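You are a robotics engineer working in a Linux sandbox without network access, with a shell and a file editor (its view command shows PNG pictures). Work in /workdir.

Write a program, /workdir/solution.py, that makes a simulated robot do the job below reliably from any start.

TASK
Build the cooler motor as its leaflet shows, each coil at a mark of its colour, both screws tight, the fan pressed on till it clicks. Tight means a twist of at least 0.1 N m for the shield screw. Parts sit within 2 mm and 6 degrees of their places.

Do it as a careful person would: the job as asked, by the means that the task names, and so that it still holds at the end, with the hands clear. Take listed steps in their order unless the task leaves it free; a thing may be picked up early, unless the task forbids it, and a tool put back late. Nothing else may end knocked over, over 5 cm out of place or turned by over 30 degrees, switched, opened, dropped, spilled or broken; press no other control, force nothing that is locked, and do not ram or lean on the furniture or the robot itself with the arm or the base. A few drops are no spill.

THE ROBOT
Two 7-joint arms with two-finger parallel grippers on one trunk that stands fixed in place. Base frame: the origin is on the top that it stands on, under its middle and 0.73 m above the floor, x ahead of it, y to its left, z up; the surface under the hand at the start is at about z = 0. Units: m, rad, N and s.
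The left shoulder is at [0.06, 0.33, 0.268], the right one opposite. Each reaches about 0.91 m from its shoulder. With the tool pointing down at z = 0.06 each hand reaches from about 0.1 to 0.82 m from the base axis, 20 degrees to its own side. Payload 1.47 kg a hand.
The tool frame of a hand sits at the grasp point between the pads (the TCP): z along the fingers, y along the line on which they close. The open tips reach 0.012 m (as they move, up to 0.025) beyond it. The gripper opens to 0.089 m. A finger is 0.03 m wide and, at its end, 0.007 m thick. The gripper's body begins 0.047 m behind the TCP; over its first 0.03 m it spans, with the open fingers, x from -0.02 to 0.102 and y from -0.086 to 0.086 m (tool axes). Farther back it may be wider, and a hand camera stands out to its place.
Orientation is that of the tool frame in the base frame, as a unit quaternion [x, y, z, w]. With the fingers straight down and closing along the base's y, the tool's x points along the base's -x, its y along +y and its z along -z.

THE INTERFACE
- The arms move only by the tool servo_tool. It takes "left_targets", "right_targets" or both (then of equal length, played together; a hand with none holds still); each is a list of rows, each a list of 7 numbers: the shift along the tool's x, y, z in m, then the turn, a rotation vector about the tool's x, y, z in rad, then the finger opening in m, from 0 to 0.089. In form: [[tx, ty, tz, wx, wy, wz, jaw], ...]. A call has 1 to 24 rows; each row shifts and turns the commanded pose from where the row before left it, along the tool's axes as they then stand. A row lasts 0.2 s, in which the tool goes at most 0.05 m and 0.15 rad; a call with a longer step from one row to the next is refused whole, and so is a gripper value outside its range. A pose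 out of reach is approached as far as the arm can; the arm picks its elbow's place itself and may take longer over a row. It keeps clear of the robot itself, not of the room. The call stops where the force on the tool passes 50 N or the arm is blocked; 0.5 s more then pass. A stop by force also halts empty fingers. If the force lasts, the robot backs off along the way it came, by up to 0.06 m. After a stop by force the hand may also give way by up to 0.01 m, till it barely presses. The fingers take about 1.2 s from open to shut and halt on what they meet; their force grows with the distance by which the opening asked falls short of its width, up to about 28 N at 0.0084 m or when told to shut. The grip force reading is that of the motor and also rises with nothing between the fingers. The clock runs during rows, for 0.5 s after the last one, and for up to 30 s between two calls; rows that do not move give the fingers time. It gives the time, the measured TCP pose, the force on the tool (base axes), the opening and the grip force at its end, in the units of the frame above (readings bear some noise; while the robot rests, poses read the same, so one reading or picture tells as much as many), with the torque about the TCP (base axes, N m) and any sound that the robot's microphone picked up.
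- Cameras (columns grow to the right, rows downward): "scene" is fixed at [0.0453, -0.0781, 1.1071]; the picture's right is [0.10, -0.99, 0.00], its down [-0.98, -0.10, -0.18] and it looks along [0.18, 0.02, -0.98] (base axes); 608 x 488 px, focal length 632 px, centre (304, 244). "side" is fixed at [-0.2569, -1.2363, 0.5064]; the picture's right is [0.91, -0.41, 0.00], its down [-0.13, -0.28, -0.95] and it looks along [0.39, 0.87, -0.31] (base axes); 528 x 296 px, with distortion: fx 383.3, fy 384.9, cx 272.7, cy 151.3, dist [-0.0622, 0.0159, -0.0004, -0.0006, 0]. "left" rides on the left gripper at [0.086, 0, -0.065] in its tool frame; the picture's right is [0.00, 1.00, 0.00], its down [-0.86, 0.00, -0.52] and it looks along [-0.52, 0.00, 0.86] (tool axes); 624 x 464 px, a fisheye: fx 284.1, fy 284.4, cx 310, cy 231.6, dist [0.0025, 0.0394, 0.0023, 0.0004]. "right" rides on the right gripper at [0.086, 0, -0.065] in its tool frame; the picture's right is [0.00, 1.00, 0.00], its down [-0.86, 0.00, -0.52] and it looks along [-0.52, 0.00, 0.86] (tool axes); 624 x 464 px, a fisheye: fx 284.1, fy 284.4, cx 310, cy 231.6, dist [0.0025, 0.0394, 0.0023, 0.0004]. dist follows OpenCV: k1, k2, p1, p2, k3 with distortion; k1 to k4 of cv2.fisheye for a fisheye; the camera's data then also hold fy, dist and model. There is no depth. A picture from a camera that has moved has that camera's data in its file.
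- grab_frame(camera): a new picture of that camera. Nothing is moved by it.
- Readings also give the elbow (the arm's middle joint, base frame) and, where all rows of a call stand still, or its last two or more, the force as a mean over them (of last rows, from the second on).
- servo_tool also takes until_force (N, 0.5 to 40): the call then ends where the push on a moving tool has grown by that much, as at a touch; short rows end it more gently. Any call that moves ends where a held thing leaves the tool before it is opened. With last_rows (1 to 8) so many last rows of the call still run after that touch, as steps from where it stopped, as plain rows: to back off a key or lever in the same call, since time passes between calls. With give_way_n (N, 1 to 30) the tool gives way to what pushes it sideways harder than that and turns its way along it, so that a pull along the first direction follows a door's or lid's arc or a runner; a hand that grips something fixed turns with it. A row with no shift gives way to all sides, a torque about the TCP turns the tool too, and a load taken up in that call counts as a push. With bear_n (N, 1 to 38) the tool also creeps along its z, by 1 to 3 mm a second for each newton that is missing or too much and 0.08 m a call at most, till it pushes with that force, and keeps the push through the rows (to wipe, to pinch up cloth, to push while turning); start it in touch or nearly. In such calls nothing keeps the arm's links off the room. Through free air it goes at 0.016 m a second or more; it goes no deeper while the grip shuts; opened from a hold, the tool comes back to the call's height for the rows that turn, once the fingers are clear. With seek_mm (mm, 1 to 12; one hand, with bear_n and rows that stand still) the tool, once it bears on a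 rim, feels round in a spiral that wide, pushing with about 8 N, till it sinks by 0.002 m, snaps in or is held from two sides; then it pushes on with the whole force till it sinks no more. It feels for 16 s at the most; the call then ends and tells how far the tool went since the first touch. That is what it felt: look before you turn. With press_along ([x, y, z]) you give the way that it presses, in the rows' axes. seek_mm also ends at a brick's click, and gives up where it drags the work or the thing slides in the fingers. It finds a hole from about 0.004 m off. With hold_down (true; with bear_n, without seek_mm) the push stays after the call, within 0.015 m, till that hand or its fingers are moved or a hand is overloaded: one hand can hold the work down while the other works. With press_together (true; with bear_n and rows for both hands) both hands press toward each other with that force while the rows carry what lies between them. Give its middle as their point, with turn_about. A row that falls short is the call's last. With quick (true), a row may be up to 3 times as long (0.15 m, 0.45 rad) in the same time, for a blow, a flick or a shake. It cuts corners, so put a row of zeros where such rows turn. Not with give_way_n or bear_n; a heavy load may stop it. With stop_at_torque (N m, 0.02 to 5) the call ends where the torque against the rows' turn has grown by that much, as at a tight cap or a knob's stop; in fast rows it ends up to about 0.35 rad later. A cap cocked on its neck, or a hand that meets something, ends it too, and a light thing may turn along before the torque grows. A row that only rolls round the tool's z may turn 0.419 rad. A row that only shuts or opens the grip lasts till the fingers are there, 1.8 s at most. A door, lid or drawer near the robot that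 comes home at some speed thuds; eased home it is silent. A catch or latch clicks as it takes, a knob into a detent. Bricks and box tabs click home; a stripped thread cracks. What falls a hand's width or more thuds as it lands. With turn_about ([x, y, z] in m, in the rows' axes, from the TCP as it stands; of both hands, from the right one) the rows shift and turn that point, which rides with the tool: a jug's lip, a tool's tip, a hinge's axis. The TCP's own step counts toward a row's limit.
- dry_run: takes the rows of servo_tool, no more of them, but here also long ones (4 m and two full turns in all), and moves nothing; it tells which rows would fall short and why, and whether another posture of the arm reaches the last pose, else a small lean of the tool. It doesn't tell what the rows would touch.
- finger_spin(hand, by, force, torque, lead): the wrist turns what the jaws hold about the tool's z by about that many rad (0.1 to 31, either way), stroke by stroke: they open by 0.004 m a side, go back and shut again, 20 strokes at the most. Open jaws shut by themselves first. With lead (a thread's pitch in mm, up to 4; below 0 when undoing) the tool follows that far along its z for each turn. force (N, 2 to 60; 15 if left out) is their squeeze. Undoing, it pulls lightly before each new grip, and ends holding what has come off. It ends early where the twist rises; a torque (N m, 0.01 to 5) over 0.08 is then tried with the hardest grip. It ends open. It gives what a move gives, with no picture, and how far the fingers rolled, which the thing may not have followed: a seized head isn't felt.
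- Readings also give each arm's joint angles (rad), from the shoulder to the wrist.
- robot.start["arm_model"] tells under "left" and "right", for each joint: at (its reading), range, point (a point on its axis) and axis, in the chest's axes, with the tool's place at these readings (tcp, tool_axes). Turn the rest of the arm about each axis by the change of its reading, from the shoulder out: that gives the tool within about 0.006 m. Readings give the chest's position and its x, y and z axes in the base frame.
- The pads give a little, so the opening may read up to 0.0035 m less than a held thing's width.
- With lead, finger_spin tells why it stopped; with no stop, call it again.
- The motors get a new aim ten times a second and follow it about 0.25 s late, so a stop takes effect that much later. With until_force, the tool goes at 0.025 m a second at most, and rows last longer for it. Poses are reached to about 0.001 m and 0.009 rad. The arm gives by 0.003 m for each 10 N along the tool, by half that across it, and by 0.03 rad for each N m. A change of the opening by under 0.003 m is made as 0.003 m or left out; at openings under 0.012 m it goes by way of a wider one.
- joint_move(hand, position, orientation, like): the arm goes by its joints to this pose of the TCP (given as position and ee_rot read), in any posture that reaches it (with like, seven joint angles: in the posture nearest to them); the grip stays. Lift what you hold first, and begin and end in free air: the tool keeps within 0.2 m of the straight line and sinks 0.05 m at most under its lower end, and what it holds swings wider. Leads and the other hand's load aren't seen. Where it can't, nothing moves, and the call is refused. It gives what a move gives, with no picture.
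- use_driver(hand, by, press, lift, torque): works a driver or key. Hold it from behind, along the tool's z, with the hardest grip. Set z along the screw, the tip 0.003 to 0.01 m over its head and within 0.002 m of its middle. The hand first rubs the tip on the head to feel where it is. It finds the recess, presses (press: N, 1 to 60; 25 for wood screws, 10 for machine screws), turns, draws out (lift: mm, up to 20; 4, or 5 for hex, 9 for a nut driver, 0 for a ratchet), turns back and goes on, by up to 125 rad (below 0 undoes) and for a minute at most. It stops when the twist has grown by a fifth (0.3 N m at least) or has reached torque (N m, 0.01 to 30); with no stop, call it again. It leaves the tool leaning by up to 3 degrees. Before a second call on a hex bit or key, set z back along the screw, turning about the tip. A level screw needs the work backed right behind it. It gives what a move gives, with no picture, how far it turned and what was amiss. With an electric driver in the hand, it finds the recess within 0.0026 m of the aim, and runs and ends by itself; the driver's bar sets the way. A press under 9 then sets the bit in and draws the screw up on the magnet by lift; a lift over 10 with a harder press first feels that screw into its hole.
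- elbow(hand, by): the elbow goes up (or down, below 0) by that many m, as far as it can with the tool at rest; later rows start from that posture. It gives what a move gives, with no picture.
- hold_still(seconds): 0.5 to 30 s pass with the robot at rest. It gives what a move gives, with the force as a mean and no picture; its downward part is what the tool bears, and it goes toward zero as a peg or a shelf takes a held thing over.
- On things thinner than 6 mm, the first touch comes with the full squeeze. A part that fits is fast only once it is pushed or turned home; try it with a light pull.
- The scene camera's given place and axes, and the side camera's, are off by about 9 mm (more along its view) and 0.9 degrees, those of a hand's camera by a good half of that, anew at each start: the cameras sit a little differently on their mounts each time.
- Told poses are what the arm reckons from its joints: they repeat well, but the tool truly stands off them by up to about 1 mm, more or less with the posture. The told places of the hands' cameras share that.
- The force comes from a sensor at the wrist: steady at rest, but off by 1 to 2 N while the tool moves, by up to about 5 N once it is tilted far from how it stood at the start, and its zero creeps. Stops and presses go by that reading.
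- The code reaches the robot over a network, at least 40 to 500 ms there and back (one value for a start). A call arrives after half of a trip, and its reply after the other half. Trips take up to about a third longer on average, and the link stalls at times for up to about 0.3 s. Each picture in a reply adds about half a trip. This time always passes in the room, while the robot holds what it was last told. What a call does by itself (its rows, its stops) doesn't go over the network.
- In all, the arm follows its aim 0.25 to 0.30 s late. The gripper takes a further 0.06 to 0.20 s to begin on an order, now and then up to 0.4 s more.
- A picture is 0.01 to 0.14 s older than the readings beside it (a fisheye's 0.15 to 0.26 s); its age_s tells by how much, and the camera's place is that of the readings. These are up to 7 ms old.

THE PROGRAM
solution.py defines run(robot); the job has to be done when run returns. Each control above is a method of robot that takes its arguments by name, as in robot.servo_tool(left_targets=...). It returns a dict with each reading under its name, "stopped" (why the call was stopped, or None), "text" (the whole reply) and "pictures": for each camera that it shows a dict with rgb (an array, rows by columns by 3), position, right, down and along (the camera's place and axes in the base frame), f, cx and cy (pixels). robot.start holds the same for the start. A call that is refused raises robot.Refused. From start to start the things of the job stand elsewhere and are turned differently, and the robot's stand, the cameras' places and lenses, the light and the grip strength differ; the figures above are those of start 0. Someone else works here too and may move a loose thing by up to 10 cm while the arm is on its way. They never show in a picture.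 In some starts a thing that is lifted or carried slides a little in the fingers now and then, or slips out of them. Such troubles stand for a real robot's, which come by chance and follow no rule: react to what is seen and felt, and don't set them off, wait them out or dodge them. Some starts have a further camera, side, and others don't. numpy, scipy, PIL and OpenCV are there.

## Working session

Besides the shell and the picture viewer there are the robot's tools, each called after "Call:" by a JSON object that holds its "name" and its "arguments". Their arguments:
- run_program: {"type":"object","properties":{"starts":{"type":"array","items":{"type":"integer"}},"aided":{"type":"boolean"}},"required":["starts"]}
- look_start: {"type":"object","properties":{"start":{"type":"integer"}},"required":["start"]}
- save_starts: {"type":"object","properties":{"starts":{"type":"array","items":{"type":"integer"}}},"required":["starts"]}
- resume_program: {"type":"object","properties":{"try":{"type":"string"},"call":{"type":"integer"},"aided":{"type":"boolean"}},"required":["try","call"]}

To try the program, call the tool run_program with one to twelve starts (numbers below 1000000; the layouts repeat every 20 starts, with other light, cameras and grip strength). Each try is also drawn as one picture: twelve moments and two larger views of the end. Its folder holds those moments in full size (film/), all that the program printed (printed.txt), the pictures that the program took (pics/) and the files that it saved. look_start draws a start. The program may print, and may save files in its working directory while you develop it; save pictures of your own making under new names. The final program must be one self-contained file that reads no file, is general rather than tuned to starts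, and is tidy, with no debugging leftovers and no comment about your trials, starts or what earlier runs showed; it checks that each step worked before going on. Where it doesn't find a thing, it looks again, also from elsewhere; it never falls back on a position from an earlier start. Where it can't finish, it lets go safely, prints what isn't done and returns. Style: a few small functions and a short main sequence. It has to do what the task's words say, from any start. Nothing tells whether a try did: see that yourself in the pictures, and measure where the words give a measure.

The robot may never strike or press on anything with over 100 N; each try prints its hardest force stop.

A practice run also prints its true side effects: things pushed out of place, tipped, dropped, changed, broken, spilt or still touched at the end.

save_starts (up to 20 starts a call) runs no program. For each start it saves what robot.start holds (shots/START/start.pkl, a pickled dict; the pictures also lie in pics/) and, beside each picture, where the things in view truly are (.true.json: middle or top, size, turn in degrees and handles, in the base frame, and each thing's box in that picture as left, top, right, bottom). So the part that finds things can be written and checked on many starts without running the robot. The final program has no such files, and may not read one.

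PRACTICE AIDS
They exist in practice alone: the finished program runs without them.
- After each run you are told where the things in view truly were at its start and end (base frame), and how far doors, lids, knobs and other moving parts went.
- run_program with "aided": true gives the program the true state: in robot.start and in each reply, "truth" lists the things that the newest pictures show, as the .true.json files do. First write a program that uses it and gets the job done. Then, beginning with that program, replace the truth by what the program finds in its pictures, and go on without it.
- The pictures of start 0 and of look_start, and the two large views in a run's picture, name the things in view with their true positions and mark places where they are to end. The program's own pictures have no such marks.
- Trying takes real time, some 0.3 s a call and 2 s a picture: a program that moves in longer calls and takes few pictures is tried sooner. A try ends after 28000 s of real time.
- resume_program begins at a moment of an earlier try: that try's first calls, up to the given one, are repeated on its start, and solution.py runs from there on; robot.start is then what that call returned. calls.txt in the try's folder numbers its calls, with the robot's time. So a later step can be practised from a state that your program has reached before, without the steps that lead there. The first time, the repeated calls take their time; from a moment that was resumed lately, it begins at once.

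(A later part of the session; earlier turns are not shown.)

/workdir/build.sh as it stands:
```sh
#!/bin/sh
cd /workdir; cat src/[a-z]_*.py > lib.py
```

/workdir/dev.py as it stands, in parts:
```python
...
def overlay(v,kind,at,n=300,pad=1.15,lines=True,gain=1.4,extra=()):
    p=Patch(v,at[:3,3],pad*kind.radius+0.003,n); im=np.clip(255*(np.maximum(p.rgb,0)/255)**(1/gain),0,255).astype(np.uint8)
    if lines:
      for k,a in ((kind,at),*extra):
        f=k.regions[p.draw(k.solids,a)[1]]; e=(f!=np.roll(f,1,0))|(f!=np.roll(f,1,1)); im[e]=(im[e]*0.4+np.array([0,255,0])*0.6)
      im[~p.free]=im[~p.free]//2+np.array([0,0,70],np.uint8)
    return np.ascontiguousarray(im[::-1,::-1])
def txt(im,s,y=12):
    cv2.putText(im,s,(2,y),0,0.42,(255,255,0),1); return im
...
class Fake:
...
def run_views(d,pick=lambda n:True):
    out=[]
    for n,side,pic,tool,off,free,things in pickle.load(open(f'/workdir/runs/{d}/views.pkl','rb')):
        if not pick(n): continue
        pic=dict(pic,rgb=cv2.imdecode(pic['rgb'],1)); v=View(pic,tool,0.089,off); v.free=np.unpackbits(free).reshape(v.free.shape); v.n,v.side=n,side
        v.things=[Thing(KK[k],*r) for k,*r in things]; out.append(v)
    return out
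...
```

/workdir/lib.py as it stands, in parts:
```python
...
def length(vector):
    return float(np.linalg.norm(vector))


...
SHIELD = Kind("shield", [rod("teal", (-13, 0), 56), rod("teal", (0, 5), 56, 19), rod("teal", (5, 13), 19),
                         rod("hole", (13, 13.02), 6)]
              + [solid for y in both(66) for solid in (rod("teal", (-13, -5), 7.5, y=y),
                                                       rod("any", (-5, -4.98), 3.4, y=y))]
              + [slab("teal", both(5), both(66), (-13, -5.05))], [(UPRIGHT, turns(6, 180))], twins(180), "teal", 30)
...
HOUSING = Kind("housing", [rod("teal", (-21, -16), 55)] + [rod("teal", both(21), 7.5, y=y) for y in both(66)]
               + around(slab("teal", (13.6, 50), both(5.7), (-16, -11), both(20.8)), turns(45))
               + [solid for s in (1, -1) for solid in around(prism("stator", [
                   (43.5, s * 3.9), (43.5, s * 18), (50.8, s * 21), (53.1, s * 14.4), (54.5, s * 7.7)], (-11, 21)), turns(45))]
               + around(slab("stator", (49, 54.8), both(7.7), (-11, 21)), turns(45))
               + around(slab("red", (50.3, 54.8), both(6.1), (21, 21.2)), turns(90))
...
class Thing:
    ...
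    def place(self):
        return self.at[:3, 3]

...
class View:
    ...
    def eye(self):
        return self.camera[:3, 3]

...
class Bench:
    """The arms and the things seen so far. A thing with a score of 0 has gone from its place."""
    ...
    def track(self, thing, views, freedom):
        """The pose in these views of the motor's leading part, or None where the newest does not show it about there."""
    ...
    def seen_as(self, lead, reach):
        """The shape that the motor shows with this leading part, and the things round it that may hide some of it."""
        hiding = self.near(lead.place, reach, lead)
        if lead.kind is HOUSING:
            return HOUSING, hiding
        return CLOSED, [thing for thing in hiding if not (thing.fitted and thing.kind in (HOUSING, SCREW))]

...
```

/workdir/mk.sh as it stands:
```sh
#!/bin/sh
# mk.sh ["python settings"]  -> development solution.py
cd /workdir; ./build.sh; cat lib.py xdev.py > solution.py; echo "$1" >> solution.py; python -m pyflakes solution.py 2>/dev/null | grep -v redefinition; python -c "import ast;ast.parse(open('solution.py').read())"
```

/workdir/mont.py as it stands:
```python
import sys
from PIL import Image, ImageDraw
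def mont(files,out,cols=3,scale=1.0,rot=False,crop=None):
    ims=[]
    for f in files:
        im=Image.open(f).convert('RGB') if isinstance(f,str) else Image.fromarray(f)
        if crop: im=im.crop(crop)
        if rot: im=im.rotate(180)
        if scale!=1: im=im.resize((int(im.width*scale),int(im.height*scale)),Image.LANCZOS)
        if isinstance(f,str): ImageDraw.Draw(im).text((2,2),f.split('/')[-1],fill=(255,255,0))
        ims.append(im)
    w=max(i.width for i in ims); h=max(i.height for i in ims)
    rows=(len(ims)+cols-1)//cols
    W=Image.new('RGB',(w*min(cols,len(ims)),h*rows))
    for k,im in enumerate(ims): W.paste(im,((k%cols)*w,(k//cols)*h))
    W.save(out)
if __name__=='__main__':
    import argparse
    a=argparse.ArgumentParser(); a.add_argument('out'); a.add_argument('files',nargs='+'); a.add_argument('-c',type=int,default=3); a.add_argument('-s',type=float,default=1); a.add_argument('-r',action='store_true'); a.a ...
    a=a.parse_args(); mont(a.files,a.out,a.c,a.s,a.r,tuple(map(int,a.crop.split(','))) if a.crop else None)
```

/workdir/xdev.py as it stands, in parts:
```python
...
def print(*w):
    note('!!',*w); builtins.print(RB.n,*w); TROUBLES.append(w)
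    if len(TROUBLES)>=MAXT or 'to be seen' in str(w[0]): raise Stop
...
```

```bash
cd /workdir; cat dev.py | cut -c1-230; cat t21.py | head -40 | cut -c1-230; ls runs | tail -15
```

```text
from lib import *
import pickle, time
from mont import mont
np.set_printoptions(precision=4,suppress=True,linewidth=170)
MOUNT=pose(Rotation.from_euler('zxy',[90,0,-31.1],degrees=True).as_matrix(),(0.086,0,-0.0645))
D2={'l':np.array([-.0012,-.0023,.0079,-.0034,.0035,.0039]),'r':np.array([-.0025,-.0034,-.0027,-.007,-.0047,.009])}
def load(f,d):
    pic=pickle.load(open(f if f.endswith('.pkl') else f+'.pkl','rb'))
    return View(pic,told_pose(pic)@inverse(MOUNT),pic['gap'],d)
def overlay(v,kind,at,n=300,pad=1.15,lines=True,gain=1.4,extra=()):
    p=Patch(v,at[:3,3],pad*kind.radius+0.003,n); im=np.clip(255*(np.maximum(p.rgb,0)/255)**(1/gain),0,255).astype(np.uint8)
    if lines:
      for k,a in ((kind,at),*extra):
        f=k.regions[p.draw(k.solids,a)[1]]; e=(f!=np.roll(f,1,0))|(f!=np.roll(f,1,1)); im[e]=(im[e]*0.4+np.array([0,255,0])*0.6)
      im[~p.free]=im[~p.free]//2+np.array([0,0,70],np.uint8)
    return np.ascontiguousarray(im[::-1,::-1])
def txt(im,s,y=12):
    cv2.putText(im,s,(2,y),0,0.42,(255,255,0),1); return im
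KN={'washer':WASHER,'bearing':BEARING,'red pole':RED_COIL,'yellow pole':YELLOW_COIL,'rotor spacer':SPACER,'cage rotor':ROTOR,'motor shield':SHIELD,'shield screw':SCREW,'slinger':SLINGER,'fan':FAN,'screwdriver':DRIVER,'frame':HOUSI
def kind_of(t):
    return next((k for n,k in KN.items() if n in t['name']),None)
def true_pose(t):
    k=kind_of(t); y=t['yaw']
    if k in (SHIELD,HOUSING,LEAFLET): y+=90
    at=shift(*t['centre'])@turn('z',y)
    if k is DRIVER: at=at@k.stances[0][0]
    return at
def dataset(d):
    data,truth,model=pickle.load(open(f'runs/{d}/data.pkl','rb')); return data,truth
def views_of(data,off):
    return [View(pic,told_pose(pic)@inverse(MOUNT),gap,off[side]) for tag,side,pic,tool,gap,tr in data]
class Fake:
    def __init__(s,n): s.start=pickle.load(open(f'/workdir/shots/{n%40}/start.pkl','rb'))
def survey_of(d):
    n=int(d.split('start')[1]); B=Bench(Fake(n)); data,off,things=pickle.load(open(f'runs/{d}/survey.pkl','rb')); vs=[]
    for side,pic,tool,q,q2,gap in data:
        A=B.arms[side=='right']; O=B.other(A); A.angles,O.angles=q,q2; O.tool=O.chain(q2[None])[0][0]
        vs.append(View(pic,tool,gap,off[side],A.links(False)+O.links(True))); vs[-1].side=side
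    return B,vs,things
def masked(v):
    im=v.rgb.astype(np.uint8).copy(); im[v.free==0]=im[v.free==0]//2+np.array([0,0,90],np.uint8); return im
import json,glob
def all_truth(n):
    out=[]
    for m in (n%20,n%20+20):
      for f in glob.glob(f'/workdir/shots/{m}/pics/*.true.json'):
        t=json.load(open(f)); t=t if isinstance(t,list) else t['things']
        for x in t:
            if kind_of(x) and not any(o['name']==x['name'] and length(np.subtract(o['centre'],x['centre']))<.006 for o in out): out.append(x)
    return out
KK={k.name:k for k in KINDS+(LEAFLET,)}
def run_views(d,pick=lambda n:True):
    out=[]
    for n,side,pic,tool,off,free,things in pickle.load(open(f'/workdir/runs/{d}/views.pkl','rb')):
        if not pick(n): continue
        pic=dict(pic,rgb=cv2.imdecode(pic['rgb'],1)); v=View(pic,tool,0.089,off); v.free=np.unpackbits(free).reshape(v.free.shape); v.n,v.side=n,side
        v.things=[Thing(KK[k],*r) for k,*r in things]; out.append(v)
    return out
def run_bench(d,job):
    st=next(s for s in pickle.load(open(f'/workdir/runs/{d}/states.pkl','rb')) if s['done']==job)
    B=Bench(Fake(int(d.split('start')[1]))); B.things=[Thing(KK[n],*r) for n,*r in st['things']]; B.area=st['area']; B.marks={KK[n]:v for n,v in st['marks'].items()}
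    for a,x,h in zip(B.arms,st['arms'],st['held']): a.__dict__.update(x); a.held=None if h is None else B.things[h]
    return B
from dev import *
import lib,sys
lib.note=lambda *a: None
import os
FLIP=int(os.environ.get('FLIP',180))
def truth_bench(n):
    B=Bench(Fake(n)); T=all_truth(n); w=next(t for t in T if 'washer' in t['name']); H=np.array([w['centre'][0]+.115,w['centre'][1]+.182,0])
    B.things=[Thing(HOUSING,shift(*H)@shift(z=.021),1,True),Thing(LEAFLET,shift(*H)@shift(.274,0,.132),1),Thing(BLOCK,shift(*H)@shift(.09,-.24,.0075),1),Thing(RAIL,shift(*H)@shift(-.115,-.245,.004),1)]
    for t in T:
        k=kind_of(t)
        if k in (HOUSING,LEAFLET): continue
        at=true_pose(t)
        if k is SCREW: at=k.resting(shift(*t['centre'])@turn('z',t['yaw']+FLIP)@k.stances[0][0])
        if k is ROTOR and t['tilt']>10: at=k.resting(shift(*t['centre'])@turn('z',t['yaw'])@turn('y',t['tilt']))
        B.things.append(Thing(k,at,1))
    B.marks={RED_COIL:[0,90,180,270],YELLOW_COIL:[45,135,225,315]}
    for a in B.arms: B.look(a,B.robot.start)
    return B,H
if __name__=='__main__':
  for n in range(int(sys.argv[1]),int(sys.argv[2])):
    B,H=truth_bench(n); out=[]; t0=time.time()
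    for st in BEFORE_SCREWING+AFTER_SCREWING:
        th=next((t for t in B.of(st.kind) if not t.fitted),None)
        if not th: out.append(st.kind.name[:3]+':-'); continue
        seats=st.seats(B); goals=[shift(z=st.drop*MM)@B.motor@s for s in seats]; log=[]; lib.note=lambda *a: log.append(a)
        mv=best_move(B,th,th.at,dict.fromkeys(B.arms,goals),HOLDS[st.kind])
        if mv:
            c,at=handiest(B,mv[0],th,goals,mv[1]); th.at=shift(z=-st.drop*MM)@at
            out.append(f"{st.kind.name[:3]}:{mv[0].side[0]}{log[0][2]}"+(f"/{mv[1].cost:.0f}" if mv[1].cost else ''))
        else:
            out.append(f"{st.kind.name[:3]}:NONE{th.place[:2].round(2).tolist()}"); th.at=B.motor@seats[0]
        th.fitted=True
    print(n,H[:2].round(2),round(time.time()-t0),' '.join(out),flush=True)
030_start0
031_start0
032_start1
032_start11
032_start12
032_start14
032_start15
032_start17
032_start19
032_start3
032_start4
032_start6
032_start8
032_start9
033_start1
```

```bash
cd /workdir; ./build.sh; cat > t65.py <<'E'
from dev import *
import lib,sys
def replay(d,sel,lead_kind,limit=12):
    vs=run_views(d,sel); B=Bench(Fake(int(d.split('start')[1]))); ims=[]; k=0
    for v in vs:
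        B.things=v.things
        lead=B.lead
        if lead is None or lead.kind is not lead_kind or length(v.eye[:2]-lead.place[:2])>0.16: continue
        t0=time.time(); log=[]; lib.note=lambda *a: log.append(a)
        at=B.track(lead,[v],(2,2,0.1,0.01,0.01,3))
        print(d,v.n,at is not None,*log[-1][1:],round(time.time()-t0,1))
        ims.append(txt(overlay(v,B.seen_as(lead,.1)[0],lead.at if at is None else at,n=220),f'{v.n}')); k+=1
        if k>=limit: break
    return ims
ims=replay('033_start1',lambda n:n>560,SHIELD,6)+replay('032_start11',lambda n:n>560,SHIELD,12)+replay('032_start19',lambda n:n>300,HOUSING,6)
ims+=[np.zeros_like(ims[0])]*(-len(ims)%6)
cv2.imwrite('v/a.jpg',np.vstack([np.hstack(ims[i:i+6]) for i in range(0,len(ims),6)])[...,::-1])
E
python t65.py 2>&1 | cut -c1-200 | head -40
```

```text
033_start1 563 False closed motor [0. 0.] [  0.3   3.5   0.   -0.   -0.  -17.3] 7.8 2 1.8
033_start1 566 True closed motor [0.74 0.76] [-2.2 -1.9 -0.  -0.  -0.  -4.3] 2.7 2 1.8
033_start1 587 True closed motor [0.81 0.81] [-2.3 -3.1 -0.3 -0.  -0.  -7.4] 0.0 2 2.0
033_start1 590 True closed motor [0.86 0.86] [-2.8 -3.3 -0.2 -0.  -0.  -7.1] 0.0 2 1.7
033_start1 593 True closed motor [0.82 0.83] [-1.1 -0.  -0.3 -0.  -0.  -8.8] 2.7 2 2.0
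033_start1 595 True closed motor [0.79 0.82] [ -1.   -0.   -0.3  -0.   -0.  -10.2] 2.7 2 1.9
032_start11 566 True closed motor [0.84 0.84] [ 1.9  1.8  0.1  0.  -0.   0. ] 0.0 2 1.7
032_start11 611 True closed motor [0.87 0.87] [-2.7 -0.7 -0.1  0.  -0.   0.2] 0.0 2 1.7
032_start11 614 True closed motor [0.89 0.89] [-3.7 -0.2 -0.1  0.   0.  -0.5] 0.0 1 0.8
032_start11 617 True closed motor [0.86 0.86] [ 0.1  0.  -0.2 -0.  -0.   0.8] 0.0 1 0.8
032_start11 619 True closed motor [0.87 0.87] [ 0.7  0.1 -0.2 -0.  -0.   0.3] 0.0 1 0.8
032_start11 621 True closed motor [0.87 0.87] [ 0.6  0.2 -0.2 -0.  -0.   0.5] 0.0 1 0.8
032_start11 632 True closed motor [0.88 0.88] [ 1.4 -0.5 -0.2  0.  -0.  -0.2] 0.0 1 0.9
032_start11 635 True closed motor [0.89 0.89] [ 0.  -0.5 -0.2 -0.   0.   0.1] 0.0 1 0.9
032_start11 638 True closed motor [0.87 0.87] [ 0.8 -0.2 -0.3 -0.  -0.  -0.2] 0.0 1 0.9
032_start11 640 True closed motor [0.87 0.87] [ 0.9  0.1 -0.2 -0.  -0.   0. ] 0.0 1 0.9
032_start11 642 True closed motor [0.87 0.87] [ 1.   0.2 -0.2 -0.  -0.  -0.2] 0.0 1 0.9
032_start11 653 True closed motor [0.87 0.87] [ 1.9 -0.6 -0.3 -0.   0.  -0.6] 0.0 2 1.4
032_start19 307 True housing [0.72 0.72] [-0.4  0.6  0.5 -0.  -0.   0.2] 0.0 1 2.0
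032_start19 310 True housing [0.68 0.68] [ 0.4 -0.1  0.5 -0.   0.   0.2] 0.0 1 1.7
032_start19 336 True housing [0.67 0.67] [ 0.3 -0.2  0.5 -0.  -0.  -0. ] 0.0 1 2.0
032_start19 339 True housing [0.7 0.7] [-0.1  0.4  0.2 -0.  -0.  -0.1] 0.0 1 1.5
032_start19 354 True housing [0.62 0.62] [ 0.4 -0.2  0.5 -0.   0.   0.1] 0.0 1 1.4
032_start19 357 True housing [0.54 0.54] [ 1.   0.2 -0.  -0.   0.   0. ] 0.0 1 1.6
```

View /workdir/v/a.jpg

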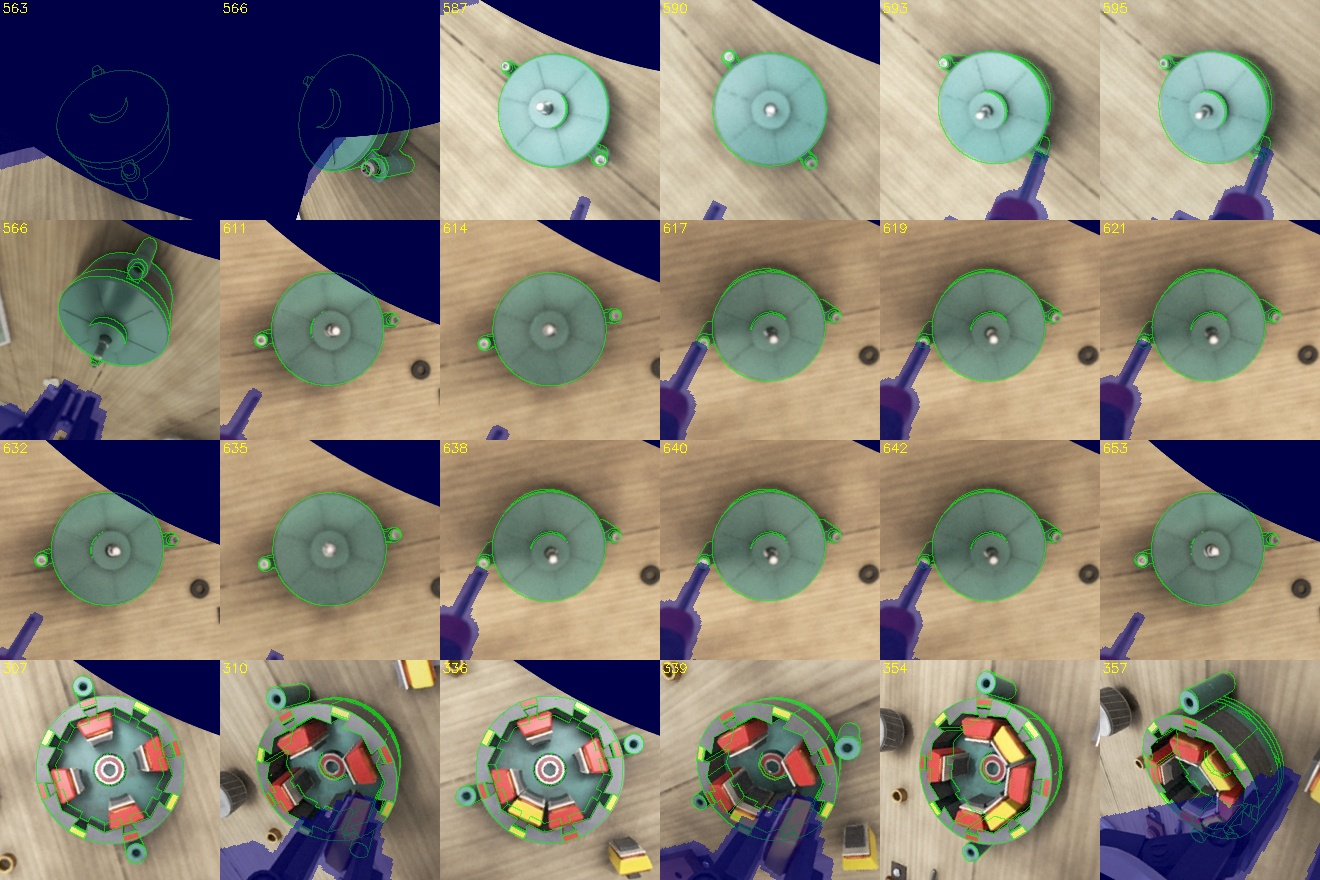

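```bash
cd /workdir; ./mk.sh "STOP=99; MAXT=14"
```

```text
(no output)
```

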